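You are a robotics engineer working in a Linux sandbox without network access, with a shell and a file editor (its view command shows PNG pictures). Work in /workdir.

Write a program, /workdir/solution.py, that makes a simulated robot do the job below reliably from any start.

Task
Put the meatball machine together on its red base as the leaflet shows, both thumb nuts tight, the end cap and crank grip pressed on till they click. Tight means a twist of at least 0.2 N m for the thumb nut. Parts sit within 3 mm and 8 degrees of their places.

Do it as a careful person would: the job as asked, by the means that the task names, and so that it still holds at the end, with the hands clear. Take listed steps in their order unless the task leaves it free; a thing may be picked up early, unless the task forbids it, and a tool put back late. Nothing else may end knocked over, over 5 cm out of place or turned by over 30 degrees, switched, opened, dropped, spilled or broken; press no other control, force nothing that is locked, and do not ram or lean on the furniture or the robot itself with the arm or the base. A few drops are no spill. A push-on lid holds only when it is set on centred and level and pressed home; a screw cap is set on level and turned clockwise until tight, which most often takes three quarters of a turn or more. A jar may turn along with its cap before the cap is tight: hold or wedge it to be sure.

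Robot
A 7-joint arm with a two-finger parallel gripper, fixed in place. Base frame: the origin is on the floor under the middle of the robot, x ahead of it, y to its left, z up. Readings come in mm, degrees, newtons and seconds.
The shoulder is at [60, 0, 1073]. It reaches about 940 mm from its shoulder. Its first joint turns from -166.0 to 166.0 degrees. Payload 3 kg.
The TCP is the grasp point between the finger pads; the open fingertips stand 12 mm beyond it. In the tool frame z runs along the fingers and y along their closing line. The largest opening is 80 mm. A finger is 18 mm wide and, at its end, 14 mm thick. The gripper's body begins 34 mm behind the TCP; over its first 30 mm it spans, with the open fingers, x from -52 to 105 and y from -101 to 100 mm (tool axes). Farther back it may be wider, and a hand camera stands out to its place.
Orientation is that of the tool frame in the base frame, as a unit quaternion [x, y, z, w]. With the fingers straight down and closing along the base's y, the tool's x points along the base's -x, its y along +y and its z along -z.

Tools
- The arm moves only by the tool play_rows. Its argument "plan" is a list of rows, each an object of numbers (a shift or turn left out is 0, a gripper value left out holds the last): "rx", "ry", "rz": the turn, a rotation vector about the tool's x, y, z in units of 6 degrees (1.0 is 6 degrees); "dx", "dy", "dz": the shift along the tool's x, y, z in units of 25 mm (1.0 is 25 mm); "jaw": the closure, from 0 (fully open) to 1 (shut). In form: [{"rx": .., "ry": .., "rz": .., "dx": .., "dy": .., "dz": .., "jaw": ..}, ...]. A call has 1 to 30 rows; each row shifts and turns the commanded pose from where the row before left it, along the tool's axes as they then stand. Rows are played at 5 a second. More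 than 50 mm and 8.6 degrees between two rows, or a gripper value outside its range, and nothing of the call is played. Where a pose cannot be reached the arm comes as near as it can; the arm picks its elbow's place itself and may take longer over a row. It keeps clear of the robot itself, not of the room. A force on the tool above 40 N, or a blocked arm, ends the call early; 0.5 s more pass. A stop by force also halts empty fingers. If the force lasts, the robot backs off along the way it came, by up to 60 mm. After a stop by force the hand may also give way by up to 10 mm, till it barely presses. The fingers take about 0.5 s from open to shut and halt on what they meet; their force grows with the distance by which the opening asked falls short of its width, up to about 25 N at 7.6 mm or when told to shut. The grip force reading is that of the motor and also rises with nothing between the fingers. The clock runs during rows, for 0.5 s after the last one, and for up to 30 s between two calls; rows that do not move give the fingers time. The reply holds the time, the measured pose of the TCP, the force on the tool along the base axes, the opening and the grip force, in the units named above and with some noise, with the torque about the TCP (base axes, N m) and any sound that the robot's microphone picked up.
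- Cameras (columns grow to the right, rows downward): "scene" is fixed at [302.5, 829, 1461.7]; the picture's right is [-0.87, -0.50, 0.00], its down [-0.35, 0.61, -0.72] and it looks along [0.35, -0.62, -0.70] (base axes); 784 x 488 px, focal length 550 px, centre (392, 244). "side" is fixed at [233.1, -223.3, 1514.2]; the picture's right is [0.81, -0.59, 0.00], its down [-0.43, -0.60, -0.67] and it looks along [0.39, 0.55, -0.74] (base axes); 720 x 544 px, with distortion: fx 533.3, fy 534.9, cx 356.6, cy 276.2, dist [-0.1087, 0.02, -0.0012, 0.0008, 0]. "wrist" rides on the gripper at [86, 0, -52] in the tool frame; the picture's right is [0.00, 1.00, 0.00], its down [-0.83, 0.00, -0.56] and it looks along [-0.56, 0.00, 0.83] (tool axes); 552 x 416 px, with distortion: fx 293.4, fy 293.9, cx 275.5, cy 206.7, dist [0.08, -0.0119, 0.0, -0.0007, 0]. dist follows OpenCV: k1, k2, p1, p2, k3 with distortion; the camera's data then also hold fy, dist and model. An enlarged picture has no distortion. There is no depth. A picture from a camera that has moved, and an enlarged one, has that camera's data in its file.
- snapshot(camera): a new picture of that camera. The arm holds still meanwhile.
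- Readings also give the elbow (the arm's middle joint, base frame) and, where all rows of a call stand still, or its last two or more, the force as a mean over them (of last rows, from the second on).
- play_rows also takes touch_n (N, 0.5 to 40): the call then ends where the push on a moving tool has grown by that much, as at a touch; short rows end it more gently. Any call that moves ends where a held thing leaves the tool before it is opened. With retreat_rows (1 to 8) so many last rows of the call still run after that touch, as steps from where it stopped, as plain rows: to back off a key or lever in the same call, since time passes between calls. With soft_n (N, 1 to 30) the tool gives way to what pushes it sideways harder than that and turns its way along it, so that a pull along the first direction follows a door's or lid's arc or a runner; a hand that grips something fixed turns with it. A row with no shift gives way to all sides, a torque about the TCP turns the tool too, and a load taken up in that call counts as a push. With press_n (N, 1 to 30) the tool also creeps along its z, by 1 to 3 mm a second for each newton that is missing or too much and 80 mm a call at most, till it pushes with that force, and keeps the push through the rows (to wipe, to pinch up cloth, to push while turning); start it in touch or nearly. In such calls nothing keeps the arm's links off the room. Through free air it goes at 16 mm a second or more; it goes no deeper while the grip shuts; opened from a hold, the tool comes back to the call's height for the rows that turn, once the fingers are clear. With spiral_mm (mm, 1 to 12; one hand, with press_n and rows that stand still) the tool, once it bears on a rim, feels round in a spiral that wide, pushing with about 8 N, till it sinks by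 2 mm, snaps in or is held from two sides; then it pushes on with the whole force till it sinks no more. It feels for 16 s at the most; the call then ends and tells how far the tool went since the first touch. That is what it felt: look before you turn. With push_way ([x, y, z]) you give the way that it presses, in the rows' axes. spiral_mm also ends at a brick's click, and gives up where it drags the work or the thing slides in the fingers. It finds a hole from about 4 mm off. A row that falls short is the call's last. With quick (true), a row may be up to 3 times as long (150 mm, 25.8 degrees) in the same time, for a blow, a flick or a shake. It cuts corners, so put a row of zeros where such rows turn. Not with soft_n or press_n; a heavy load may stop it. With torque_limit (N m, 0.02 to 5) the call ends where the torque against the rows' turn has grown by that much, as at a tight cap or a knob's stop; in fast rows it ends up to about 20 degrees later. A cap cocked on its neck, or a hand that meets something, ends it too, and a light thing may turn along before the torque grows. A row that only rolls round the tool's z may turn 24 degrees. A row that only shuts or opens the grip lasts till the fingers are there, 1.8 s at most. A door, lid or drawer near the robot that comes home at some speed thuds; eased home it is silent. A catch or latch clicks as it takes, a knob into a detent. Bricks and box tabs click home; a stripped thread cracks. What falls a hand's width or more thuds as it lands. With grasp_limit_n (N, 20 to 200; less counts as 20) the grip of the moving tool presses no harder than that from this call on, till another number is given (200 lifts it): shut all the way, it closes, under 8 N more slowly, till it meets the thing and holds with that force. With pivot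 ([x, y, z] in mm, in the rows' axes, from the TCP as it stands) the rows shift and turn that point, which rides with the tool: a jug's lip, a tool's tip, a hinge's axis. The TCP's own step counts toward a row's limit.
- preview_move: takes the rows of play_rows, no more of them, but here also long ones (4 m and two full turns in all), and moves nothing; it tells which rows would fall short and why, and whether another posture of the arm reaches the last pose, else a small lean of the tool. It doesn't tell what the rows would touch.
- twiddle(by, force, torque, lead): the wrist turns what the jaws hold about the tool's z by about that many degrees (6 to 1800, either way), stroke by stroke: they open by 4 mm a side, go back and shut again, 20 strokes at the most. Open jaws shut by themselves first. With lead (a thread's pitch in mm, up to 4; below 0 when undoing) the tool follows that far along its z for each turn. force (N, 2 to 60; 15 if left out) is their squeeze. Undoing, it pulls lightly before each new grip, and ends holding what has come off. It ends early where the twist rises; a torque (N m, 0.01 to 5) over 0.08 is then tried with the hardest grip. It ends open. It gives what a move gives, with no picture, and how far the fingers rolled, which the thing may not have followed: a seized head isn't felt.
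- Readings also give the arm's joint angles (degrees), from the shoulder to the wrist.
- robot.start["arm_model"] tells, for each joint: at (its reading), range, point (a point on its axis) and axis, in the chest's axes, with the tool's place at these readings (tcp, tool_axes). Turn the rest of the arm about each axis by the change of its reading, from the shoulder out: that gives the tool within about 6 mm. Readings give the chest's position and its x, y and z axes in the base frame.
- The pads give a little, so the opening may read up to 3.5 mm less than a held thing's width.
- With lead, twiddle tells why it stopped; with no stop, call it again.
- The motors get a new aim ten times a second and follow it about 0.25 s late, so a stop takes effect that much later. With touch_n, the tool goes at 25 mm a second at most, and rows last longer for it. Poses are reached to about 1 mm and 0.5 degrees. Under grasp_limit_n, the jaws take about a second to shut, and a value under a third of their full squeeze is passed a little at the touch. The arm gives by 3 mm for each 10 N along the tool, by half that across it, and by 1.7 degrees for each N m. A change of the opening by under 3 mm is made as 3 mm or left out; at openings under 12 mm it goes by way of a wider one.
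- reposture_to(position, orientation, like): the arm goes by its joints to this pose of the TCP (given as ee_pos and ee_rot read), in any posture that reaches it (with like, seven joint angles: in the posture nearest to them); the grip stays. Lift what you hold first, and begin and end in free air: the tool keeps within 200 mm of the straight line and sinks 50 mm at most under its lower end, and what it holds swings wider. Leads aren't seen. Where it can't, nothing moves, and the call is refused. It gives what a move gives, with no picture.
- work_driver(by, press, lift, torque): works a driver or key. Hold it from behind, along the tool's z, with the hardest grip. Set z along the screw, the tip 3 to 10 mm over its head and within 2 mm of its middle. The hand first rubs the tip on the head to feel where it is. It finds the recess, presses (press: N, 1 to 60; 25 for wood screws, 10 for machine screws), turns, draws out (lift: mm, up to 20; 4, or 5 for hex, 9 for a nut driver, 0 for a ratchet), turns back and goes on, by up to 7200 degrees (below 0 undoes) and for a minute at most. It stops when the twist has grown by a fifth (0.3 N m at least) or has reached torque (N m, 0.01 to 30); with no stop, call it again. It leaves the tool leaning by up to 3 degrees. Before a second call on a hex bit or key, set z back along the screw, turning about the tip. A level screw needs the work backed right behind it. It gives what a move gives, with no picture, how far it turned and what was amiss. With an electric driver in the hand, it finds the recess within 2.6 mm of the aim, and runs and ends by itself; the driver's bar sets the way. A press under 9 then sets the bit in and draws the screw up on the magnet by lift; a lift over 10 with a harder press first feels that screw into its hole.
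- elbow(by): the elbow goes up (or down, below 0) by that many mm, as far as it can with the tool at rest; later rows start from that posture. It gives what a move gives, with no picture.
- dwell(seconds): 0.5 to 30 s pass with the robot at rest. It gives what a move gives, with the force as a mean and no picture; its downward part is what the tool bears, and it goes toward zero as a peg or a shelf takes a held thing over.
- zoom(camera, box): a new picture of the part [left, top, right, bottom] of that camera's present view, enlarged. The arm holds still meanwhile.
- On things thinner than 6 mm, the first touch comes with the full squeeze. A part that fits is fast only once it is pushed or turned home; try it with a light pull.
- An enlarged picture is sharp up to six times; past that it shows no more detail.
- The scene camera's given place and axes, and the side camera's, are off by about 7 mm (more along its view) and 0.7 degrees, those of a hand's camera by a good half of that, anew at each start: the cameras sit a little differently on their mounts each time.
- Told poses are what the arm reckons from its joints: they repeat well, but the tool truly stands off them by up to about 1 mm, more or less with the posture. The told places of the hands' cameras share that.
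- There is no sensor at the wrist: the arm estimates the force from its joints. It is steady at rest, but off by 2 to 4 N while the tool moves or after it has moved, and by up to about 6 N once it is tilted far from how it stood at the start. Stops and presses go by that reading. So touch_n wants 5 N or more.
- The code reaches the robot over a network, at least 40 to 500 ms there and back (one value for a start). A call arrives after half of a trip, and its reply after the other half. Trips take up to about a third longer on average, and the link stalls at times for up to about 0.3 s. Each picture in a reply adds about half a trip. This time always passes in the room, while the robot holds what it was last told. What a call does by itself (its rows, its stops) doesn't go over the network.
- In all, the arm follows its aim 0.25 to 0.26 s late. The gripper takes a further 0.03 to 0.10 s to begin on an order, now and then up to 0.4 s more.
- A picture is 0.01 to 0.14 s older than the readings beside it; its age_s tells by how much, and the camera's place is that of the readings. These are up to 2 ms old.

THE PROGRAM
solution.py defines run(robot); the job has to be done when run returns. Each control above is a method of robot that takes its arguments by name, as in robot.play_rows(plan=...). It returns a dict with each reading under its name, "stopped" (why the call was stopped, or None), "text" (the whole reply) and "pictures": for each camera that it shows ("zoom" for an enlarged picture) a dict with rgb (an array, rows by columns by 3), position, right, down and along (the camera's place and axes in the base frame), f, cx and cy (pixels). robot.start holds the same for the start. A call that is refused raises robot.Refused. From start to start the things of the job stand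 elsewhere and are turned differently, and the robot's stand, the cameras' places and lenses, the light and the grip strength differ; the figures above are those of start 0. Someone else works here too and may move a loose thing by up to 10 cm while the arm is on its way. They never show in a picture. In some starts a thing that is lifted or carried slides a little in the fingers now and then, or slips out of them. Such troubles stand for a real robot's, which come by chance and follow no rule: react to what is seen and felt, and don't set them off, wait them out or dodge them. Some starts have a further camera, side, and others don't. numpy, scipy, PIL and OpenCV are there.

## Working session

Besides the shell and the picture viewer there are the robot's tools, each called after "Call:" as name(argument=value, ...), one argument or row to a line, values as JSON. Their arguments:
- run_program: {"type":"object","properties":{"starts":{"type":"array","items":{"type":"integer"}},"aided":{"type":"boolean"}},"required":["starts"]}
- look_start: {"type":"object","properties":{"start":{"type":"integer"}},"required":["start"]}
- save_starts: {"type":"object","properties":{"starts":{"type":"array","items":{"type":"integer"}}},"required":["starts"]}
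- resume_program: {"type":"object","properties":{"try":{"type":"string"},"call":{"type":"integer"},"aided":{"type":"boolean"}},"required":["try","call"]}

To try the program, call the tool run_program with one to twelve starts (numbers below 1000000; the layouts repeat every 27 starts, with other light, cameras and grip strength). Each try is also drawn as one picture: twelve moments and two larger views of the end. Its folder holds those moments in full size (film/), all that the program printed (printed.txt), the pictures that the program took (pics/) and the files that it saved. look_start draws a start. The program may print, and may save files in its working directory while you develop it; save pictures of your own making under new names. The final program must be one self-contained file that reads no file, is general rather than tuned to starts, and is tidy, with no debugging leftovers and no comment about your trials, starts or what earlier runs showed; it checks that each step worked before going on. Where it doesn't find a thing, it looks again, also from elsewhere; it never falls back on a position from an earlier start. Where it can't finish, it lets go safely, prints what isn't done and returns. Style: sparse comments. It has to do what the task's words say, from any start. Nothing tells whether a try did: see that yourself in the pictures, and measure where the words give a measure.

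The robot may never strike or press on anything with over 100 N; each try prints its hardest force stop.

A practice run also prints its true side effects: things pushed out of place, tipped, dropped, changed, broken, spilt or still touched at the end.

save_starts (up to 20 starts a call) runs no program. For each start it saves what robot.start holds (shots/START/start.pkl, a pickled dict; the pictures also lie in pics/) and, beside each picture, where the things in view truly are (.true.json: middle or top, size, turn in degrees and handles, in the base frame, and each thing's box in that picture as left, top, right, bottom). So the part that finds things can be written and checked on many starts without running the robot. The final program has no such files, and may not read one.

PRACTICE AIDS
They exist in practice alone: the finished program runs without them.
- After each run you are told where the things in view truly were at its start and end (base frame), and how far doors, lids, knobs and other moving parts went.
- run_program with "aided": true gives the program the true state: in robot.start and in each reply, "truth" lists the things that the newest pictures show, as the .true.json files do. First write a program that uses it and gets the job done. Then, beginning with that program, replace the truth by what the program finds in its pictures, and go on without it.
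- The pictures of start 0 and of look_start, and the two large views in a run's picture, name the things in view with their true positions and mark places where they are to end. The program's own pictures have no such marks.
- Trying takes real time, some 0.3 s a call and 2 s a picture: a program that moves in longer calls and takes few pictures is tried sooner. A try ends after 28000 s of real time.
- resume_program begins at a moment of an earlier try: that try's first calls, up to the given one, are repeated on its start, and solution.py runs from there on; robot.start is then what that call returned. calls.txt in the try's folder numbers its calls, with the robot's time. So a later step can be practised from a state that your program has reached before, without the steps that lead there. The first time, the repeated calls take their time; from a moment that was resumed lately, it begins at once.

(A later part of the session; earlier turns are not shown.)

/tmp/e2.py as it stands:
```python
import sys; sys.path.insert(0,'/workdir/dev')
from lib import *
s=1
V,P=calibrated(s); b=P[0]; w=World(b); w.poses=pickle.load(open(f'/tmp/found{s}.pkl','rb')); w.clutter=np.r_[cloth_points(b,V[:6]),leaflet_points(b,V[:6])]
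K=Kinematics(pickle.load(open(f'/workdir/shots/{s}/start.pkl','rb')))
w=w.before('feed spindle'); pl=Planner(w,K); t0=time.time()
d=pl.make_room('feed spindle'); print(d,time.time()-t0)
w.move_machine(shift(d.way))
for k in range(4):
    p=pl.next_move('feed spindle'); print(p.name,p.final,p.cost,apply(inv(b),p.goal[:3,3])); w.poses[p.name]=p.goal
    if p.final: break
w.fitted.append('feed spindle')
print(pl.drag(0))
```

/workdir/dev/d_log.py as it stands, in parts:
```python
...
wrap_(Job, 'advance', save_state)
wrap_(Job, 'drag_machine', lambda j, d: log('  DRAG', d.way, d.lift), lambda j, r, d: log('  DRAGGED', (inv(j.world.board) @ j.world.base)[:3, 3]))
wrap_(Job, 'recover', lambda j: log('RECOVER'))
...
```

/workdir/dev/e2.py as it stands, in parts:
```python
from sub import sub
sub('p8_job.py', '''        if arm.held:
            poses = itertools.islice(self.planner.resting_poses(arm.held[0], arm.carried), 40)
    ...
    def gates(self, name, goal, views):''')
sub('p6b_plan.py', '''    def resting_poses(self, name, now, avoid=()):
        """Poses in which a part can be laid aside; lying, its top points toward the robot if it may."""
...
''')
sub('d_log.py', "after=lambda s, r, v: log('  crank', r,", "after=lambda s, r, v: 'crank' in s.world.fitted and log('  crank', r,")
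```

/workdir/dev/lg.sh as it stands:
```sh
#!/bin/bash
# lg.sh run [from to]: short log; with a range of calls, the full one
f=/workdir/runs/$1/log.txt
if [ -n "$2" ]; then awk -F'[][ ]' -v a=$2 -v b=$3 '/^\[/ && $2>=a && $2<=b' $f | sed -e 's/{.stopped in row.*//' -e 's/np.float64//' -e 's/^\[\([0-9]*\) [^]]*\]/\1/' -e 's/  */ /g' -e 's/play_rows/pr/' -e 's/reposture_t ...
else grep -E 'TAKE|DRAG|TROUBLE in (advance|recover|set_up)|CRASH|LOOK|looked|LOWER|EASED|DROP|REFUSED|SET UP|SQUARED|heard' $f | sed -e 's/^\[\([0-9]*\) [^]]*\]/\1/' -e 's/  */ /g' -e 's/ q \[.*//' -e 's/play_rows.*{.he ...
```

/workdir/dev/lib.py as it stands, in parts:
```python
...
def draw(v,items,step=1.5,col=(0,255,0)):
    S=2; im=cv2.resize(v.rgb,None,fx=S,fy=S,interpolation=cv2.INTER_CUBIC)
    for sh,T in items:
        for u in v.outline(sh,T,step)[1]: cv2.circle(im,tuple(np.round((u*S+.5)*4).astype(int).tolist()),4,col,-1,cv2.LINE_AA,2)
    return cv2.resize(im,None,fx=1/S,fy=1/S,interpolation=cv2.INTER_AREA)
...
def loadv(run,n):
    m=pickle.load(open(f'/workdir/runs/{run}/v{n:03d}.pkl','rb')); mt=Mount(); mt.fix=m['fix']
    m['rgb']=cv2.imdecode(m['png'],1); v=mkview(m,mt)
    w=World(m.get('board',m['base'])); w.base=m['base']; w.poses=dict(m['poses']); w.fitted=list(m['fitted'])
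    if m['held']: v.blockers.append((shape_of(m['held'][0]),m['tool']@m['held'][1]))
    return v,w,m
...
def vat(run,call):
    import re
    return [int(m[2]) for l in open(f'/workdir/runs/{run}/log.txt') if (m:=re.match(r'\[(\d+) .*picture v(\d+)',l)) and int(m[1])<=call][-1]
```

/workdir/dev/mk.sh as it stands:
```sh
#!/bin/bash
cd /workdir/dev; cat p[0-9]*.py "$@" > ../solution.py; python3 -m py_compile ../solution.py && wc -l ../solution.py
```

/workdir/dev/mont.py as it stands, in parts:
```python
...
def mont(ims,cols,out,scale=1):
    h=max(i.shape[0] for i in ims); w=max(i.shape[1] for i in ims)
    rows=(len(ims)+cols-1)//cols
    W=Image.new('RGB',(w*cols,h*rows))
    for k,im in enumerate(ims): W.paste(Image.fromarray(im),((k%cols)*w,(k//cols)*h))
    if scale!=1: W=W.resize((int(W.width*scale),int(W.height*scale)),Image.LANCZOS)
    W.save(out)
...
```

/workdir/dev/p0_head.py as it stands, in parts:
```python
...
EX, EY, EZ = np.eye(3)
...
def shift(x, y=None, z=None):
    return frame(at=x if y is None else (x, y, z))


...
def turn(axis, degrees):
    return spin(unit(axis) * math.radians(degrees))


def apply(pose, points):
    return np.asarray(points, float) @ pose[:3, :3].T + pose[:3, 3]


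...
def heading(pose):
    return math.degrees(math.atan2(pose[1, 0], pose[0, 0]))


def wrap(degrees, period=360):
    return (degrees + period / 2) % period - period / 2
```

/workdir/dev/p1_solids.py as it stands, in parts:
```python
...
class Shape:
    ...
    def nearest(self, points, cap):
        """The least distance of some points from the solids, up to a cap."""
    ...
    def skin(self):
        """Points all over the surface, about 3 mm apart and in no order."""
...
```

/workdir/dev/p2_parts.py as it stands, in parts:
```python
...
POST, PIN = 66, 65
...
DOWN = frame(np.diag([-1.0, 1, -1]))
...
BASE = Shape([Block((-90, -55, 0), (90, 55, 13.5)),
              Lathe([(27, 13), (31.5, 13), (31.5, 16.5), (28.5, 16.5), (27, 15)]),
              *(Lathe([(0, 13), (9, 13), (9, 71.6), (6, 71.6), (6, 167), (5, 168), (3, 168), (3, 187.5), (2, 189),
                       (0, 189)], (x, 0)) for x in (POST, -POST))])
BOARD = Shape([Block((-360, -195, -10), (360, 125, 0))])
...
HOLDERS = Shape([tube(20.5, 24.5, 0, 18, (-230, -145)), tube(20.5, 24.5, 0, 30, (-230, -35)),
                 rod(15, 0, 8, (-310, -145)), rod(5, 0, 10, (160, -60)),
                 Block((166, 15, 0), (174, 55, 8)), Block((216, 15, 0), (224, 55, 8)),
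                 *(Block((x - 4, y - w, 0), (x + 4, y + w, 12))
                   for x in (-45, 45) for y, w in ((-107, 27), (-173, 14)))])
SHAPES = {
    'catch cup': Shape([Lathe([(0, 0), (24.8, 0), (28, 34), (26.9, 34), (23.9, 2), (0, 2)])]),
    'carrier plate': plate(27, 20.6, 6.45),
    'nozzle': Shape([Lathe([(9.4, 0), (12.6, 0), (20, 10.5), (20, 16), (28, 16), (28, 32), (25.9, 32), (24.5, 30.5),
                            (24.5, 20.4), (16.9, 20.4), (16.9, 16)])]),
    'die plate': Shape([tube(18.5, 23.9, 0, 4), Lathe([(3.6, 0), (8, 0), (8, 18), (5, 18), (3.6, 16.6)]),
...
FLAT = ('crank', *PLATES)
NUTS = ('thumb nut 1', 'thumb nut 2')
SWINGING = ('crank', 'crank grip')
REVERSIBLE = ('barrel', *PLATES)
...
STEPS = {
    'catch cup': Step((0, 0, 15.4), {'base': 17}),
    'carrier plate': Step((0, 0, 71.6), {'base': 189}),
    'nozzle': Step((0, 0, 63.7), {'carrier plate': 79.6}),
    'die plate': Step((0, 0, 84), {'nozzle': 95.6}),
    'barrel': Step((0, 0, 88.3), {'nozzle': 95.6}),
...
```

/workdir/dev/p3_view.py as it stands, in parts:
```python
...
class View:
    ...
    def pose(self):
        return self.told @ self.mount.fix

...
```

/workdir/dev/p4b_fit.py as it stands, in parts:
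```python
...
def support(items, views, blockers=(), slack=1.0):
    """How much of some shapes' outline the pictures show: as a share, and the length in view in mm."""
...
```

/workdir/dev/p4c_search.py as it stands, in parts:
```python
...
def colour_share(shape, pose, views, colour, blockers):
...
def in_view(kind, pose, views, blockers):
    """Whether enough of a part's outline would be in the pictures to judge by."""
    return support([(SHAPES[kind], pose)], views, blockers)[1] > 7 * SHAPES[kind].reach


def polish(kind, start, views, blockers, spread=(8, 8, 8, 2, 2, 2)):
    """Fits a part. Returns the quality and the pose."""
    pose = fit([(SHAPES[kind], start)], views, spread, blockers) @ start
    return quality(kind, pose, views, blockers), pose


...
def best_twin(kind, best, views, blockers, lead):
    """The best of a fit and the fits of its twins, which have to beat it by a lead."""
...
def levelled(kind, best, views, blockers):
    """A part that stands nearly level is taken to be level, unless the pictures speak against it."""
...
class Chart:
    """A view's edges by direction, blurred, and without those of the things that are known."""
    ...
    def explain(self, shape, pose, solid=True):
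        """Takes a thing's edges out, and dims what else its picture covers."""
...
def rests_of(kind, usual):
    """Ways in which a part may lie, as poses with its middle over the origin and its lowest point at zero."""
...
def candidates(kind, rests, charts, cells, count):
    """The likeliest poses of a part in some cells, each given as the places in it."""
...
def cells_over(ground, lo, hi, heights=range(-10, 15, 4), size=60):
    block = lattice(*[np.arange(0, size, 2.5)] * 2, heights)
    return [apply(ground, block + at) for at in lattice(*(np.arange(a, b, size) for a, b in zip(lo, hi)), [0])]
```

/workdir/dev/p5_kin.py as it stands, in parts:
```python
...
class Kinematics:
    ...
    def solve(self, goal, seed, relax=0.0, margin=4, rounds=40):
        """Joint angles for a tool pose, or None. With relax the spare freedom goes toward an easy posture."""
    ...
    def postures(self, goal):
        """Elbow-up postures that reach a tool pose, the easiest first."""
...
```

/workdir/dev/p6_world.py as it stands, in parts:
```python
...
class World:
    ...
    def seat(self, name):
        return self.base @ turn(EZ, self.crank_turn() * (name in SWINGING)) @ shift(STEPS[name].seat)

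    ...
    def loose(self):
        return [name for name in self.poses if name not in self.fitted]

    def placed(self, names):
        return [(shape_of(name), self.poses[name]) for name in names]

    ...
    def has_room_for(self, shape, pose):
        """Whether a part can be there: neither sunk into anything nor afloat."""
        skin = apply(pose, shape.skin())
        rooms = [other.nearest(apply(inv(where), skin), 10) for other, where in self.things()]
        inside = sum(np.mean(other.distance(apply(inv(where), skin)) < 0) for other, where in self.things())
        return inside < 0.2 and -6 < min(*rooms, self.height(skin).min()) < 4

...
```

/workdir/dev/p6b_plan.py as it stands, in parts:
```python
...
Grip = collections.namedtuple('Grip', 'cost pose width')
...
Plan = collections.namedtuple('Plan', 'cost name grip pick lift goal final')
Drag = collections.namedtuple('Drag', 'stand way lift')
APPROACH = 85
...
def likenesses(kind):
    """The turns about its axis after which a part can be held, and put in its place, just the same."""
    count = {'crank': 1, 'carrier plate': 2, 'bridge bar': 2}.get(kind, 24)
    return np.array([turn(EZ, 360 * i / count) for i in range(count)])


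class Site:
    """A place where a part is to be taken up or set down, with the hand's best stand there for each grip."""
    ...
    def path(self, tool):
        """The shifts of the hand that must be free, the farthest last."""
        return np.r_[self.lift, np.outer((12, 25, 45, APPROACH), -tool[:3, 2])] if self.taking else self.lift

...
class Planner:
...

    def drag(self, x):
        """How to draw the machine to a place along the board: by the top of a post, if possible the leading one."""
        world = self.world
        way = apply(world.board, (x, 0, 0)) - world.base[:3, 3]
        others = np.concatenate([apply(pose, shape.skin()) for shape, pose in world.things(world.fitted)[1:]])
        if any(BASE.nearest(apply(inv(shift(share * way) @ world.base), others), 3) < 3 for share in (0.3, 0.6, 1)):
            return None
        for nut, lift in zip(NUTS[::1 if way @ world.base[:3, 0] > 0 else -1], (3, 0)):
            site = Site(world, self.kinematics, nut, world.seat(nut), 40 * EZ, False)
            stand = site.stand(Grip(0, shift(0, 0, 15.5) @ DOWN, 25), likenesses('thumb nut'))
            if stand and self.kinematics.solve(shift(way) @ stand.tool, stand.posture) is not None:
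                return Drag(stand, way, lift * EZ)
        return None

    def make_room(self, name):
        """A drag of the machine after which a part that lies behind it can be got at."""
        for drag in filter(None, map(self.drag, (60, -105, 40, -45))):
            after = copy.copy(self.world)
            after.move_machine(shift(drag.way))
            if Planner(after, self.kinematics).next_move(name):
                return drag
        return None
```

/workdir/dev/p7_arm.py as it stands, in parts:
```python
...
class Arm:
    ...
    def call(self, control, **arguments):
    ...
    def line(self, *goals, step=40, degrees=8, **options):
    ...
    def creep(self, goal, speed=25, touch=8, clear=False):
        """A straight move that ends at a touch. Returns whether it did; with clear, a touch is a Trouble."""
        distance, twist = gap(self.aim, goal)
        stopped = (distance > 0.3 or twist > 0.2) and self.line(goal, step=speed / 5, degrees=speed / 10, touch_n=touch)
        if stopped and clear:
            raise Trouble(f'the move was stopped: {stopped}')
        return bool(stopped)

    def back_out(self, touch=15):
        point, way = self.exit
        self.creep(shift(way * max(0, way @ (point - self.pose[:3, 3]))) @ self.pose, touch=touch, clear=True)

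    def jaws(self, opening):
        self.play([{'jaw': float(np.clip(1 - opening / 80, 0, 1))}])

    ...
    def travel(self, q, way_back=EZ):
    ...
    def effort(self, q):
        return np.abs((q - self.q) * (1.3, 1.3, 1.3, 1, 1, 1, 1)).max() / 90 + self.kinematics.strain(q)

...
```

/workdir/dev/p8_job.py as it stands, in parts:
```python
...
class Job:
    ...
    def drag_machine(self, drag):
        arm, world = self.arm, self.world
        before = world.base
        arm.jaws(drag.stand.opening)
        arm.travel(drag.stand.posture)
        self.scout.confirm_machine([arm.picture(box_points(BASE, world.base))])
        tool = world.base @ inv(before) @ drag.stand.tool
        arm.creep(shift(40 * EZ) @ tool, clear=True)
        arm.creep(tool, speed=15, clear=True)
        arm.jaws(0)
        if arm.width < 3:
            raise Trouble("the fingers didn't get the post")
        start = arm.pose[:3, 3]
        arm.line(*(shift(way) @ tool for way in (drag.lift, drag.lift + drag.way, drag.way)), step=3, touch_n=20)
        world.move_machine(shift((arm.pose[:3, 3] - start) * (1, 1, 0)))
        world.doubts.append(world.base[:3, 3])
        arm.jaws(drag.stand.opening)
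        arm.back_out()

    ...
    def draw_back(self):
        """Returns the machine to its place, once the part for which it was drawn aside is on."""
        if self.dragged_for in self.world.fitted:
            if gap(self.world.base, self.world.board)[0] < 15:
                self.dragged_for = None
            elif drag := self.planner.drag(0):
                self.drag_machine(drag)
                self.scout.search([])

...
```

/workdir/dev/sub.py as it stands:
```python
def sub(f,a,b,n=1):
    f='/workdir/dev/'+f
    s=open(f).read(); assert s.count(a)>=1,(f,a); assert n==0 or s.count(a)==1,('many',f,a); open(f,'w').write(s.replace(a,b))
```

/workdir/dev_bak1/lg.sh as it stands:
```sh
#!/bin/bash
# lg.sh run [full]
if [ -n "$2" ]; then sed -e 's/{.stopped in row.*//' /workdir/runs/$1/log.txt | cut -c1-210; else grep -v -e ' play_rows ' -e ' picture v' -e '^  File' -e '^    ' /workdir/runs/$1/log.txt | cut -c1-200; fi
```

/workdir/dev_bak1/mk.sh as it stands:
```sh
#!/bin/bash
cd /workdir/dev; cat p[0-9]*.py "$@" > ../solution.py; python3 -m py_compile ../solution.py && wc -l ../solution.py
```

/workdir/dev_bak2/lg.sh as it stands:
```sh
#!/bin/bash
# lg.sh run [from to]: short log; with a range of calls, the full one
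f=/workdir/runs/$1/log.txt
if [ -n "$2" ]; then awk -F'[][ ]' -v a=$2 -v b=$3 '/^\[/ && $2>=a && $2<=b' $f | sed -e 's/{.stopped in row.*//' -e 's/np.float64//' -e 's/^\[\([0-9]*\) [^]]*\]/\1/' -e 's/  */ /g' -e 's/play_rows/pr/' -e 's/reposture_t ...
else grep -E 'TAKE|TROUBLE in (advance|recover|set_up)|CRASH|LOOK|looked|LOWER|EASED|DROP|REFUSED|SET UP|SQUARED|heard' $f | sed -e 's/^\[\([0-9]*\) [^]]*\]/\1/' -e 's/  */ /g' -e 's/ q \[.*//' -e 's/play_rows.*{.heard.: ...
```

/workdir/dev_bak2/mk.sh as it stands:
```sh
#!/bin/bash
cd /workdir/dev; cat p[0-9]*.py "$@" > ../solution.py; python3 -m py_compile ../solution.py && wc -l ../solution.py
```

View /workdir/runs/025_start28/film.png

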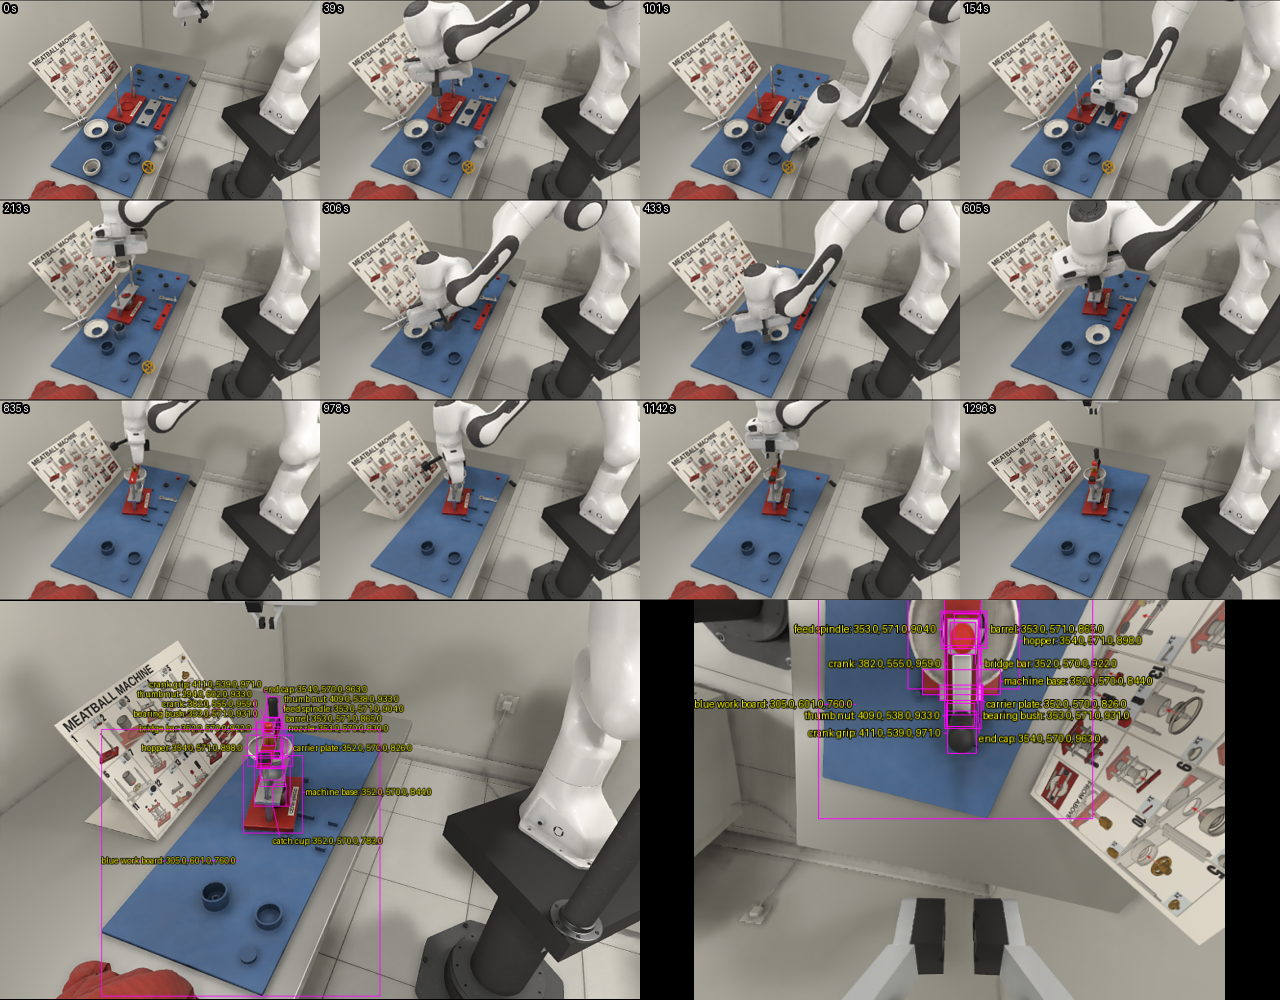

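```bash
cd /workdir; dev/lg.sh 025_start28 171 183 230; echo ...; dev/lg.sh 025_start28 195 232 200 | grep -v -E 'rp |picture'; echo ...; dev/lg.sh 025_start28 249 276 220
```

```text
171 picture v040 f 377
171 sight True 0.62/2473 moved [-0.2 -0. 0. ] total [ 0.1 -0.3 -0.3] -0.1
171 INSPECT barrel up 0.1 q 66 65 (-0.7 1.2 88.4 | 0.0 -0.0 yaw 0) err [ 1.4 -0.3 -0.2] tilt 0 [([329.0, 628.0, 865.0], -53.0)]
171 ADVANCE feed spindle grip force 0.0
171 DRAG [ 42.6 -42.1 0.2] [0. 0. 3.]
172 pr 1 {} (-2.1 3.4 229.6 | 1.2 1.3 yaw -135) F [-0.7 -0.4 0.1] Tz -0.11 w 39.0 
173 rp (-1.9 3.2 290.2 | 1.2 1.3 yaw -135) F [ 1.1 -0.2 -0.7] Tz -0.07 w 39.0 {dq: (0.3), q: array([66., 25., 2., 89., -2., 66., 68.])}
174 rp (66.4 -0.2 231.4 | -0.1 0.0 yaw -165) F [-0.3 0.2 0.1] Tz 0.02 w 39.0 {dq: (0.4), q: array([61., 24., 0., 99., 0., 57., 92.])}
175 picture v041 f 403
175 sight True 0.66/2490 moved [-0.2 0.6 0.2] total [-0.1 0.2 -0.1] -0.5
176 pr 1 {touch_n: 8} (66.1 -0.3 231.2 | -0.1 -0.1 yaw -165) F [-0.7 0.1 -0.1] Tz 0.03 w 39.0 
177 pr 14 {touch_n: 8} (66.2 0.1 190.7 | -0.1 -0.1 yaw -165) F [ 0.7 -0.4 1.7] Tz 0.14 w 39.0 
178 pr 1 {} (66.2 0.2 190.8 | -0.1 -0.1 yaw -165) F [ 0.7 -0.4 1.9] Tz 0.16 w 5.4 
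179 pr 22 {touch_n: 20} (122.4 -1.5 192.0 | -0.2 -0.6 yaw -165) F [-10.3 -2.7 2.1] Tz -0.05 w 5.4 
180 pr 1 {} (66.9 -2.2 191.6 | -0.3 -0.5 yaw -165) F [ 0.3 -0.4 -1. ] Tz -0.07 w 39.3 
181 pr 8 {touch_n: 15} (66.5 -1.1 229.6 | -0.3 -0.5 yaw -165) F [1.1 1.4 0.2] Tz 0.02 w 39.3 
181 DRAGGED [56.1 -2. -0. ]
181 ADVANCE feed spindle grip force 0.0
181 LOOK NEAR [-0. 0. -0.] missing []
182 rp (-87.6 -3.9 322.5 | 0.8 -9.0 yaw -148) F [-1. -0.1 -0.7] Tz -0.01 w 39.3 {dq: (2.1), q: array([67., 32., 2., 71., 2., 85., 82.])}
...
201 sight False 0.18/12949 0.28/12773 moved [-0. 0. -0.] total [56.1 -2. -0. ] -0.5
231 sight True 0.56/19132 moved [ 2.9 1.2 -0.1] total [ 56.4 -23.4 -0.2] 16.0
231 looked [] missing []
231 TAKE hopper aside cost 1.8 w 4.0 open 18 tau 0 (-197.3 133.0 -0.2 | 0.3 -0.0 yaw 29) q [ 80. 62. 0. 50. 0. 67. -11.]
232 pr 1 {} (-117.7 -152.9 383.5 | 7.8 2.6 yaw -92) F [-1.4 -0.8 -0.5] Tz -0.04 w 18.3 
...
249 picture v056 f 400
249 resting 71 12 41 40 39 43 71 71 (-202.9 -31.0 -0.4 | -0.0 0.1 yaw -70) err [0.6 0.3 0.5] tilt 0
249 ADVANCE feed spindle grip force 0.0
249 TAKE feed spindle aside cost 13.6 w 51.0 open 65 tau 111 (-124.1 196.2 9.9 | -41.6 48.3 yaw 35) q [ 98. 64. -32. 74. 20. 20. -167.]
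250 pr 1 {} (-218.7 12.0 97.2 | -0.2 -0.5 yaw -160) F [-0.8 -1.1 0.1] Tz -0.1 w 65.1 
251 rp (-218.4 12.3 227.6 | -0.2 -0.4 yaw -160) F [ 0.4 -0.2 1.4] Tz -0.07 w 65.1 {dq: (0.5), q: array([80., 31., 1., 89., -0., 61., 90.])}
252 rp (-157.7 169.4 305.1 | 7.5 32.7 yaw 91) F [-1.4 -0.3 0.4] Tz -0.01 w 65.1 {dq: (5.4), q: array([ 99., 44., -34., 74., 10., 37., -166.])}
253 rp (-157.6 169.2 85.4 | 7.0 32.9 yaw 91) F [-0.7 -0.5 0.6] Tz 0.06 w 65.1 {dq: (4.1), q: array([ 99., 65., -33., 74., 24., 19., -170.])}
254 picture v057 f 430
254 resting 21 30 27 33 61 53 43 35 32 53 55 66 (-123.9 195.2 9.3 | -41.9 47.9 yaw 34) err [1. 0.2 0.1] tilt 93
255 pr 12 {touch_n: 8} (-150.3 199.0 36.6 | 7.5 31.9 yaw 91) F [-0.7 -0.1 0.6] Tz 0.06 w 65.1 
256 picture v058 f 305
256 resting 67 66 (-123.9 195.1 9.8 | -41.8 48.0 yaw 34) err [1. 0.2 0.4] tilt 93
257 pr 1 {touch_n: 8} (-150.0 200.8 33.2 | 7.8 31.9 yaw 91) F [-0.2 0.7 -0.2] Tz -0.1 w 65.1 
258 pr 8 {touch_n: 8} (-146.9 213.9 12.4 | 7.8 31.9 yaw 91) F [ 0.7 -0.2 -0.9] Tz 0.04 w 65.1 
259 pr 1 {} (-146.9 213.9 12.5 | 7.9 32.0 yaw 91) F [ 0.8 -0.1 -0.9] Tz 0.03 w 34.2 
260 pr 10 {touch_n: 15} (-147.3 213.7 61.4 | 7.8 31.9 yaw 91) F [-0.2 0.3 -1.3] Tz -0.06 w 34.2 
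260 grasped w 34.2 force 32.7
261 picture v059 f 305
261 TROUBLE in check_hold the feed spindle isnt seen in the fingers
261 TROUBLE in take the feed spindle isnt seen in the fingers
261 TROUBLE in advance the feed spindle isnt seen in the fingers
261 RECOVER
262 dwell 0 {seconds: 0.5} (-147.3 213.7 61.8 | 7.8 31.9 yaw 91) F [ 0. 0.9 -1.4] Tz -0.07 w 34.2 
263 picture v060 f 305
263 hold q 23 29 26 28 25 21 21 20 26 21 moved [6. 1.3 0.7] rot [-1. 1.3 1.2] (-124.7 199.4 59.8 | -40.4 49.5 yaw 35) err [-2.8 -3.6 1.2] tilt 93
264 rp (-146.5 213.9 380.5 | 7.8 31.7 yaw 92) F [ 0.9 -1.5 -1.7] Tz 0.13 w 34.2 {dq: (6.5), q: array([ 84., 58., -28., 34., 10., 61., -168.])}
264 REFUSED reposture_to was refused: it found no way there; nothing moved
264 REFUSED reposture_to was refused: it found no way there; nothing moved
264 REFUSED reposture_to was refused: it found no way there; nothing moved
265 rp (-50.2 216.6 347.6 | 8.1 26.0 yaw 48) F [ 0.3 -0.9 0.3] Tz 0.06 w 34.2 {dq: (0.6), q: array([ 78., 55., -24., 42., 10., 60., -137.])}
266 rp (32.9 204.6 312.8 | 7.3 20.6 yaw 11) F [-0.9 -0.1 0.5] Tz 0.06 w 34.2 {dq: (2.7), q: array([ 70., 52., -18., 49., 7., 60., -105.])}
267 rp (164.8 147.7 248.0 | 2.5 11.8 yaw -60) F [-1.1 0.1 0. ] Tz -0.04 w 34.2 {dq: (0.2), q: array([ 59., 46., -12., 65., 10., 58., -44.])}
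268 rp (285.4 -29.6 150.5 | -10.8 0.7 yaw 158) F [-0.9 -1.7 -0.9] Tz -0.13 w 34.2 {dq: (0.1), q: array([33., 34., 3., 96., 10., 55., 80.])}
269 rp (284.6 -29.5 88.9 | -10.8 0.6 yaw 158) F [-0.4 0.8 -0.5] Tz 0.04 w 34.2 {dq: (0.1), q: array([33., 39., 3., 96., 11., 49., 79.])}
269 brought, open 50 (284.6 -29.5 88.9 | -10.8 0.6 yaw 158) q [33. 39. 3. 96. 11. 49. 79.]
270 picture v061 f 305
270 hold q 30 32 30 30 25 26 19 25 19 20 moved [ 1.9 -0.1 1.3] rot [-0.1 1.3 0.5] (304.4 -13.3 85.9 | -64.7 -23.0 yaw 27) err [ 0. -2.2 1.7] tilt 105
271 pr 11 {touch_n: 8} (287.2 -30.4 39.0 | -9.8 0.1 yaw 158) F [-1.3 -0.2 -0.4] Tz -0.07 w 34.2 
272 pr 5 {touch_n: 8} (286.9 -29.8 30.3 | -9.8 0.1 yaw 158) F [ 1. -0.5 2.3] Tz 0.09 w 34.2 
273 pr 1 {} (286.7 -30.2 28.4 | -9.8 0.1 yaw 158) F [ 0.4 -1.6 0.9] Tz -0.05 w 50.1 
274 pr 13 {touch_n: 8} (286.0 -30.4 89.5 | -9.8 0.1 yaw 158) F [-0.7 -0.9 -1.1] Tz -0.08 w 50.1 
275 picture v062 f 305
275 resting 27 34 25 28 54 44 34 35 34 44 59 60 (316.4 -28.1 18.1 | -78.5 -11.5 yaw 101) err [ 0.1 -0.4 -0. ] tilt 90
275 ADVANCE feed spindle grip force 0.0
275 TAKE feed spindle final cost 5.5 w 12.0 open 26 tau 60 (316.4 -28.1 18.1 | -78.5 -11.5 yaw 101) q [ 66. 28. -19. 121. -47. 26. -70.]
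276 pr 1 {} (286.0 -30.3 89.4 | -9.8 0.1 yaw 158) F [-0.6 -0.9 -1.1] Tz -0.08 w 26.1 
```

```bash
cd /workdir/dev; cat > d_drag.py <<'EOF'


def run(robot):
    np.set_printoptions(precision=1, suppress=True)
    arm = Arm(robot)
    c = [t for t in robot.start['truth'] if t['name'] == 'carrier plate'][0]
    board = shift(c['centre'][0], c['centre'][1], 750) @ turn(EZ, c['yaw']) @ shift(0, 107, 0)
    world = arm.world = World(board)
    def look():
        for cam in ('scene', 'wrist'):
            r = arm.call('snapshot', camera=cam)
            for t in r['truth']:
                if t['name'] == 'machine base':
                    world.base = shift(t['centre'][0], t['centre'][1], 750) @ turn(EZ, c['yaw'] + wrap(t['yaw'] - c['yaw'], 180))
                    off = inv(board) @ world.base
                    print('   base', off[:2, 3], 'yaw %.1f' % heading(off), 'tilt', t.get('tilt')); return
    def F(tag):
        r = arm.call('dwell', seconds=0.5)
        print('  ', tag, apply(inv(board), arm.pose[:3, 3]), 'F', board[:3, :3].T @ r['ft_force'], 'w', arm.width)
    for x, post, lift, yaw in ((60, 1, 10, 0), (0, -1, 10, 0), (60, 1, 10, 90), (0, -1, 10, 90), (60, 1, 14, 15), (0, -1, 14, 45)):
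        print('drag to', x, 'lift', lift, 'yaw', yaw)
        tools = [world.base @ shift(post * POST, 0, 191.2) @ DOWN @ turn(EZ, yaw + k) for k in (0, 180)]
        tool, q = min(((t, q) for t in tools for q in arm.kinematics.postures(shift(40 * EZ) @ t)), key=lambda p: arm.effort(p[1]))
        arm.jaws(39); arm.travel(q); arm.creep(shift(40 * EZ) @ tool); arm.creep(tool, speed=15); arm.jaws(0); F('gripped')
        way = (apply(board, (x + post * POST, 0, 0)) - tool[:3, 3]) * (1, 1, 0)
        arm.line(shift(lift / 2 * EZ) @ tool, step=2); F('half')
        arm.line(shift(lift * EZ) @ tool, step=2); F('lifted'); look()
        print('  ', arm.line(shift(lift * EZ + way) @ tool, step=3, touch_n=20)); F('drawn')
        arm.line(shift(way) @ tool, step=2); F('down')
        arm.jaws(39); arm.back_out(); look()
EOF
./mk.sh d_drag.py
```

```text
2409 ../solution.py
```

Call:
run_program(
  starts=[55],
  aided=true,
)

```text
start 55: the program ran to its end; ended at 176 s after 107 calls; force stops 0; side effects: none; picture: runs/026_start55/film.png
truly, at the start (base frame, mm): catch cup middle [82.0, 577.0, 763.0], turned 40.0 degrees; carrier plate middle [253.0, 550.0, 766.0], turned -45.0 degrees; nozzle middle [78.0, 832.0, 766.0], turned -154.0 degrees; die plate middle [13.0, 651.0, 756.0], turned 121.0 degrees; barrel middle [191.0, 700.0, 776.0], turned -45.0 degrees; feed spindle middle [325.0, 859.0, 757.0], turned 5.0 degrees; hopper middle [244.0, 781.0, 765.0], turned -45.0 degrees; bridge bar middle [206.0, 503.0, 766.0], turned -45.0 degrees; bearing bush middle [566.0, 483.0, 762.0], turned -176.0 degrees; crank middle [308.0, 433.0, 767.0], turned -129.0 degrees; thumb nut middle [492.0, 387.0, 757.0], turned -10.0 degrees; thumb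 nut middle [405.0, 397.0, 757.0], turned -33.0 degrees; end cap middle [438.0, 311.0, 758.0], turned -45.0 degrees; crank grip middle [371.0, 263.0, 751.0], turned 95.0 degrees
truly, at the end (base frame, mm): catch cup middle [82.0, 577.0, 763.0], turned 40.0 degrees; carrier plate middle [253.0, 550.0, 766.0], turned -45.0 degrees; nozzle middle [78.0, 832.0, 766.0], turned -154.0 degrees; die plate middle [12.0, 650.0, 756.0], turned 121.0 degrees; barrel middle [191.0, 700.0, 776.0], turned -45.0 degrees; feed spindle middle [325.0, 859.0, 757.0], turned 6.0 degrees; hopper middle [244.0, 781.0, 765.0], turned -45.0 degrees; bridge bar middle [206.0, 504.0, 766.0], turned -45.0 degrees; bearing bush middle [566.0, 483.0, 762.0], turned -176.0 degrees; crank middle [308.0, 433.0, 767.0], turned -129.0 degrees; thumb nut middle [492.0, 388.0, 757.0], turned -10.0 degrees; thumb nut middle [405.0, 397.0, 757.0], turned -33.0 degrees; end cap middle [438.0, 311.0, 758.0], turned -45.0 degrees; crank grip middle [371.0, 263.0, 751.0], turned 95.0 degrees; machine base middle [328.0, 622.0, 844.0], turned -48.0 degrees; blue work board middle [304.0, 601.0, 760.0], turned -45.0 degrees
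 lifted [ 65.7   0.3 196.6] F [  1.2  -2.3 -14.4] w 5.4
   base [ 0.7 -0.2] yaw 0.0 tilt 1
   stopped in row 10: the held thing left the tool; the commanded pose is now the measured one
   drawn [ 93.1   0.6 201.3] F [ 0.8 -2.1 -2.5] w 0.0
   down [126.1   0.3 190.2] F [ 1.3 -1.8 -0.6] w 0.0
   base [14.8 -0.2] yaw 1.0 tilt 0
drag to 0 lift 10 yaw 0
   gripped [-51.4  -1.1 190.3] F [ 1.  -1.1  0.1] w 5.4
   half [-51.3  -1.1 190.9] F [  0.8  -2.6 -13.6] w 5.4
   lifted [-51.1  -1.5 196.7] F [  3.9  -2.5 -17.5] w 5.4
   base [14.1 -0.9] yaw 1.0 tilt 1
   None
   drawn [-63.1   1.  198.3] F [ 11.2  -2.1 -11.9] w 5.2
   down [-64.3   1.  198.4] F [11.6 -8.2  5.1] w 5.2
   base [ 3.5 -1.6] yaw -2.0 tilt 0
drag to 60 lift 10 yaw 90
   gripped [ 70.1  -4.  190.5] F [ 5.1 -0.6 -0.5] w 5.4
   half [ 69.4  -4.1 191.5] F [  2.8  -1.4 -13.3] w 5.6
   lifted [ 69.1  -4.1 196. ] F [  2.7  -2.1 -15.3] w 5.4
   base [ 3.5 -1.6] yaw -2.0 tilt 1
   stopped in row 9: the held thing left the tool; the commanded pose is now the measured one
   drawn [ 93.1  -1.7 202.3] F [ 2.5 -2.3 -1.3] w 0.0
   down [125.2   1.3 191.9] F [ 1.3 -2.3 -0.7] w 0.0
   base [17.  -2.3] yaw 0.0 tilt 0
drag to 0 lift 10 yaw 90
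   gripped [-48.6  -2.3 190.5] F [ 2.  -1.   0.2] w 5.4
   half [-48.5  -2.3 190.8] F [  2.3  -1.7 -13.2] w 5.4
   lifted [-49.2  -2.1 196. ] F [  3.9  -0.9 -17.3] w 5.4
   base [17.  -2.3] yaw 0.0 tilt 0
   None
   drawn [-62.9   1.5 199.2] F [ 10.3  -4.  -10. ] w 5.2
   down [-63.1   1.3 199.2] F [11.7 -7.2  6.2] w 5.2
   base [ 2.1 -3.1] yaw -4.0 tilt 0
drag to 60 lift 14 yaw 15
   gripped [ 68.2  -6.9 190.3] F [ 1.7  1.4 -1.4] w 5.4
   half [ 67.4  -7.2 192.7] F [ -0.3  -1.  -17.5] w 5.4
   lifted [ 67.4  -7.5 200.5] F [  0.5  -2.5 -16.9] w 5.2
   base [ 2.8 -3.8] yaw -4.0 tilt 1
   stopped in row 4: the held thing left the tool; the commanded pose is now the measured one
   drawn [ 76.9  -5.4 206.9] F [ 0.4 -1.8 -0.7] w 0.0
   down [127.2   0.3 191.1] F [ 0.8 -1.6 -1.5] w 0.0
   base [ 4.9 -3.1] yaw -3.0 tilt 0
drag to 0 lift 14 yaw 45
   gripped [-60.7   0.8 190.8] F [ 3.7 -0.1 -0.5] w 5.4
   half [-60.4   0.8 192.5] F [  4.9  -2.2 -16.2] w 5.4
   lifted [-60.7   0.4 200.4] F [  4.9  -2.6 -16.7] w 5.2
   base [ 3.5 -3.1] yaw -3.0 tilt 1
   stopped in row 2: the held thing left the tool; the commanded pose is now the measured one
   drawn [-66.    0.5 207. ] F [ 1.1 -2.8 -0.3] w 0.0
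   down [-66.    0.6 201.2] F [ 2.7 -5.4 15.9] w 0.0
   base [ 2.1 -3.1] yaw -3.0 tilt 0
```

```bash
cd /workdir/dev; python3 - <<'EOF'
import sys,re; sys.path.insert(0,'/workdir/dev')
from sub import sub
s=open('p6b_plan.py').read()
a=s.index('    def drag(self, x):'); b=s.index('    def make_room')
s=s[:a]+'''    def drag(self, x):
        """How to draw the machine to a place along the board, by the top of the post that leads."""
        world = self.world
        nut = 'thumb nut 1' if x > apply(inv(world.board), world.base[:3, 3])[0] else 'thumb nut 2'
        way = apply(world.board @ shift(x, 0, 0), STEPS[nut].seat) - world.seat(nut)[:3, 3]
        for (shape, pose), share in itertools.product(world.placed(world.loose()), (0.3, 0.6, 1)):
            if BASE.nearest(apply(inv(shift(share * way) @ world.base) @ pose, shape.skin()), 6) < 6:
                return None
        site = Site(world, self.kinematics, nut, world.seat(nut), 40 * EZ, False)
        stand = site.stand(Grip(0, shift(0, 0, 15.5) @ DOWN, 25), likenesses('thumb nut'))
        if not stand or self.kinematics.solve(shift(way) @ stand.tool, stand.posture) is None:
            return None
        return Drag(stand, way)

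'''+s[b:]
s=s.replace("'stand way lift'","'stand way'").replace('(60, -105, 40, -45)','(44, -44, 60, -105)')
open('p6b_plan.py','w').write(s)
sub('p2_parts.py',"NUTS = ('thumb nut 1', 'thumb nut 2')\n",'')
sub('p8_job.py','(drag.lift, drag.lift + drag.way, drag.way)','(2 * EZ, 2 * EZ + drag.way, drag.way)')
sub('p8_job.py','self.world.board)[0] < 15:','self.world.board)[0] < 42:')
sub('p8_job.py','"""Returns the machine to its place, once the part for which it was drawn aside is on."""','"""Returns a machine that was drawn far aside, once the part for which that was done is on."""')
sub('d_log.py',"d.way, d.lift)","d.way)")
EOF
./mk.sh d_log.py; sed -i 's/d=pl.make_room.*/d=pl.make_room("feed spindle"); print(d.way,time.time()-t0)/; s/print(pl.drag(0))/print(pl.drag(0).way)/' /tmp/e2.py; python3 /tmp/e2.py; dev=1; cd ..; dev/lg.sh 025_start56 | grep -v -E '^[0-9]+ L[-0-9]'
```

```text
2512 ../solution.py
[ 31.14 -31.09  -0.02] 3.8934497833251953
hopper False 1.796702730503982 [-130.   -110.      0.07]
feed spindle False 14.825656124357685 [171.42 -94.54  28.41]
feed spindle True 5.214270106900716 [44.   0.  93.3]
[-31.14  31.09   0.02]
53 LOOK NEAR [ 0. 80. 0.] missing ['hopper']
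73 looked [('hopper', 'LOST')] missing ['hopper']
73 LOOK NEAR [ -0. -150. 0.2] missing ['hopper']
93 looked [('hopper', 'LOST')] missing ['hopper']
93 LOOK NEAR [-260.2 78.3 0.2] missing ['hopper']
113 looked [('hopper', '(-172.6 40.4 1.2 | 0.0 -0.0 yaw 45) err [-0.5 -1.1 1.6] tilt 0')] missing []
113 SET UP [400.2 484.9 750. ] -45.05156912902168 missing []
113 TAKE catch cup final cost 0.7 w 55.5 open 70 tau 0 (-141.8 -179.5 -0.1 | 0.3 0.1 yaw 45)
139 TAKE carrier plate final cost 2.2 w 8.5 open 16 tau 0 (0.1 -106.4 12.8 | 0.1 -0.4 yaw 180)
162 TAKE nozzle final cost 1.6 w 56.0 open 70 tau 0 (-295.2 -214.4 -10.9 | 0.0 -0.0 yaw 45)
187 TAKE feed spindle aside cost 3.3 w 12.0 open 26 tau 100 (-229.6 -97.2 17.6 | -67.4 -22.6 yaw 112)
197 play_rows DROP stopped in row 5: the held thing left the tool; the commanded pose is now the measured one (-288.1 -122.5 45.5 | -12.4 3.6 yaw 24)
197 TROUBLE in advance the feed spindle slipped out of the fingers
200 LOOK NEAR [-229.2 -96.9 38. ] missing ['feed spindle']
220 looked [('feed spindle', '(-231.9 -99.7 18.3 | -70.5 -19.5 yaw 110) err [ 0.1 -0.7 -0. ] tilt 90')] missing []
220 TAKE feed spindle aside cost 3.6 w 12.0 open 26 tau 110 (-231.9 -99.7 18.3 | -70.5 -19.5 yaw 110)
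239 TAKE die plate final cost 4.3 w 16.0 open 30 tau 0 (-325.4 -121.0 4.1 | -6.9 9.8 yaw 175)
263 TAKE barrel final cost 0.6 w 47.8 open 62 tau 0 (-295.4 -8.5 0.9 | -0.2 0.1 yaw 45)
285 TAKE feed spindle final cost 8.0 w 12.0 open 26 tau 80 (316.8 2.0 26.3 | -20.2 -66.3 yaw 165)
310 TAKE hopper final cost 4.3 w 4.0 open 18 tau 40 (-170.7 42.3 0.9 | -0.1 -0.5 yaw 45)
315 NOT TAKEN
315 LOOK NEAR [-170.7 42.3 0.9] missing ['hopper']
335 looked [('hopper', '(-245.8 42.2 0.9 | 0.0 -0.0 yaw 45) err [-0.1 -0.8 1.7] tilt 0')] missing []
335 TAKE hopper final cost 4.3 w 4.0 open 18 tau 40 (-245.8 42.2 0.9 | 0.0 -0.0 yaw 45)
346 REFUSED reposture_to was refused: it found no way there; nothing moved
358 TAKE bridge bar final cost 2.6 w 28.0 open 42 tau 30 (-0.1 -172.8 11.5 | -0.2 0.9 yaw 0)
368 play_rows DROP stopped in row 8: the held thing left the tool; the commanded pose is now the measured one (-6.6 -172.7 58.5 | 30.0 0.0 yaw 0)
368 TROUBLE in advance the bridge bar slipped out of the fingers
371 LOOK NEAR [ 0.4 -172.7 45.7] missing ['bridge bar']
391 looked [('bridge bar', '(-0.9 -173.9 12.3 | 0.0 -0.0 yaw 0) err [-0.5 -0.7 0.7] tilt 0')] missing []
391 TAKE bridge bar final cost 2.6 w 28.0 open 42 tau 10 (-0.9 -173.9 12.3 | 0.0 -0.0 yaw 0)
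416 TAKE bearing bush final cost 1.2 w 24.0 open 38 tau 0 (179.8 -100.6 -2.3 | 1.4 -0.1 yaw 46)
439 EASED (0.6 1.6 167.7 | -0.1 -0.3 yaw 15)
442 TAKE thumb nut 1 final cost 1.2 w 24.6 open 39 tau 0 (213.4 -15.0 -0.3 | 0.0 -0.1 yaw 45)
526 TAKE thumb nut 2 final cost 1.3 w 24.6 open 39 tau 0 (118.7 -142.2 -1.1 | 2.6 1.0 yaw 45)
549 EASED (-65.3 0.3 179.4 | 0.1 -0.6 yaw -140)
645 SQUARED (-0.5 1.9 93.5 | -0.0 -0.3 yaw -0)
645 TAKE crank final cost 5.5 w 7.8 open 22 tau 20 (130.5 114.3 -0.4 | -2.3 -5.0 yaw -19)
667 TAKE end cap final cost 1.6 w 18.0 open 32 tau 0 (298.6 -147.7 -1.1 | -0.3 1.3 yaw 44)
697 heard 'snap'}
700 TAKE crank grip final cost 4.9 w 20.0 open 34 tau 40 (142.5 -19.9 7.5 | 64.7 -24.9 yaw -21)
721 EASED (65.6 0.7 198.7 | 0.0 -0.1 yaw -150)
732 heard 'snap'}
```

```bash
cd /workdir; cat > /tmp/e3.py <<'EOF'
import sys; sys.path.insert(0,'/workdir/dev')
from lib import *
run='025_start56'
v,w,m=loadv(run,vat(run,113)); fix=m['fix']
w.poses.pop('hopper',None)
V=[]
for n in range(1,7):
    v,_,_=loadv(run,n); v.mount.fix=fix; V.append(v)
T=w.base@shift(-172.6,40.4,1.2)
oth=w.things()
q,P=polish('hopper',T,V,oth); print('true-start quality',q,apply(inv(w.base),P[:3,3]),support([(SHAPES['hopper'],P)],V,oth),colour_share(SHAPES['hopper'],P,V,'plain',oth),w.has_room_for(SHAPES['hopper'],P),in_view('hopper',P,V,oth))
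cells=cells_over(w.board,(-450,-270),(450,210))
middle=np.mean([c[0] for c in cells],0)
for label,things in (('base only',w.things()[:2]),('all',w.things())):
    charts=[Chart(v,min(np.linalg.norm(v.pose[:3,3]-middle),1.2*(v.pose[2,3]-middle[2]))) for v in V]
    for c in charts:
        c.explain(BOARD,w.board,False)
        for sh,p in things: c.explain(sh,p,sh is not HOLDERS)
    for s,p in candidates('hopper',rests_of('hopper',True),charts,cells,6): print(label,'%.3f'%s,apply(inv(w.base),p[:3,3]),'%.2f'%polish('hopper',p,V,things)[0])
cv2.imwrite('/tmp/a.png',mont([cv2.resize(draw(v,[(SHAPES['hopper'],P)]),None,fx=.5,fy=.5,interpolation=cv2.INTER_AREA) for v in V],3)[...,::-1]) if 0 else None
EOF
python3 /tmp/e3.py; cat dev/mont.py
```

```text
true-start quality 0.49905997610067376 [-172.48   40.68    0.51] (np.float64(0.5010577197302291), np.float64(5115.0)) 1.0 True True
base only 0.587 [-173.24   42.93   -2.03] 0.34
base only 0.231 [-173.93   24.08   17.96] 0.17
base only 0.180 [-32.81 200.97  -1.66] 0.13
base only 0.175 [ 54.52 183.89  -6.  ] 0.13
base only 0.151 [  -1.58 -108.04   10.01] 0.20
base only 0.150 [ 25.68 189.49  -6.01] 0.12
all 0.587 [-173.24   42.93   -2.03] 0.34
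all 0.231 [-173.93   24.08   17.96] 0.17
all 0.180 [-32.81 200.97  -1.66] 0.13
all 0.175 [ 54.52 183.89  -6.  ] 0.13
all 0.150 [ 25.68 189.49  -6.01] 0.12
all 0.128 [-119.96  205.71   17.97] 0.08
import sys,pickle,numpy as np
from PIL import Image
def load(f):
    if f.endswith('.pkl'): return pickle.load(open(f,'rb'))['rgb']
    return np.array(Image.open(f).convert('RGB'))
def mont(ims,cols,out,scale=1):
    h=max(i.shape[0] for i in ims); w=max(i.shape[1] for i in ims)
    rows=(len(ims)+cols-1)//cols
    W=Image.new('RGB',(w*cols,h*rows))
    for k,im in enumerate(ims): W.paste(Image.fromarray(im),((k%cols)*w,(k//cols)*h))
    if scale!=1: W=W.resize((int(W.width*scale),int(W.height*scale)),Image.LANCZOS)
    W.save(out)
if __name__=='__main__':
    mont([load(f) for f in sys.argv[3:]],int(sys.argv[2]),sys.argv[1])
```

```bash
cd /workdir; cat >> /tmp/e3.py <<'EOF'
s,p=candidates('hopper',rests_of('hopper',True),charts,cells,6)[0]
def show(t,r): print(t,'%.2f'%r[0],apply(inv(w.base),r[1][:3,3]),(inv(w.base)@r[1])[:2,2])
r=polish('hopper',p,V,things); show('first',r)
show('again',polish('hopper',r[1],V,things))
for d in np.r_[np.eye(3),-np.eye(3)]*3:
    show(f'cand {d}',polish('hopper',shift(d)@p,V,things)); show(f'  res {d}',polish('hopper',shift(d)@r[1],V,things))
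for sp in ((8,8,8,4,4,4),(3,3,3,3,3,3),(3,3,3,2,2,2),(8,8,8,3,3,3)):
    show(f'cand {sp}',polish('hopper',p,V,things,sp)); show(f'  res {sp}',polish('hopper',r[1],V,things,sp))
show('lev',levelled('hopper',r,V,things)); show('twin',best_twin('hopper',r,V,things,0.005))
EOF
python3 /tmp/e3.py | tail -24
```

```text
first 0.34 [-172.58   42.     -1.99] [ 0.06 -0.14]
again 0.34 [-172.66   41.88   -1.95] [ 0.07 -0.13]
cand [3. 0. 0.] 0.33 [-172.43   42.38   -2.58] [ 0.07 -0.13]
  res [3. 0. 0.] 0.34 [-172.46   42.32   -2.53] [ 0.08 -0.13]
cand [0. 3. 0.] 0.39 [-172.37   41.95   -1.05] [ 0.01 -0.06]
  res [0. 3. 0.] 0.34 [-174.82   44.25   -0.9 ] [ 0.07 -0.13]
cand [0. 0. 3.] 0.49 [-172.47   41.16    0.93] [ 0.01 -0.03]
  res [0. 0. 3.] 0.33 [-173.63   42.7     0.62] [ 0.08 -0.12]
cand [-3. -0. -0.] 0.33 [-172.37   41.75   -1.62] [ 0.04 -0.14]
  res [-3. -0. -0.] 0.34 [-172.68   41.82   -1.96] [ 0.07 -0.13]
cand [-0. -3. -0.] 0.33 [-172.32   41.78   -1.65] [ 0.05 -0.14]
  res [-0. -3. -0.] 0.34 [-172.57   41.74   -1.84] [ 0.08 -0.13]
cand [-0. -0. -3.] 0.34 [-172.55   42.09   -2.2 ] [ 0.06 -0.14]
  res [-0. -0. -3.] 0.34 [-172.65   41.99   -2.28] [ 0.07 -0.13]
cand (8, 8, 8, 4, 4, 4) 0.50 [-172.42   40.89    0.73] [ 0.01 -0.02]
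  res (8, 8, 8, 4, 4, 4) 0.34 [-172.67   41.86   -1.91] [ 0.08 -0.13]
cand (3, 3, 3, 3, 3, 3) 0.34 [-172.57   42.01   -2.05] [ 0.07 -0.13]
  res (3, 3, 3, 3, 3, 3) 0.34 [-172.66   41.88   -1.94] [ 0.07 -0.13]
cand (3, 3, 3, 2, 2, 2) 0.34 [-172.57   42.     -2.  ] [ 0.06 -0.14]
  res (3, 3, 3, 2, 2, 2) 0.34 [-172.66   41.88   -1.94] [ 0.07 -0.13]
cand (8, 8, 8, 3, 3, 3) 0.34 [-172.59   42.     -2.06] [ 0.07 -0.13]
  res (8, 8, 8, 3, 3, 3) 0.34 [-172.66   41.88   -1.94] [ 0.07 -0.13]
lev 0.49 [-172.28   40.34   -0.37] [ 0. -0.]
twin 0.49 [-172.47   40.26   -0.07] [ 0.01 -0.  ]
```

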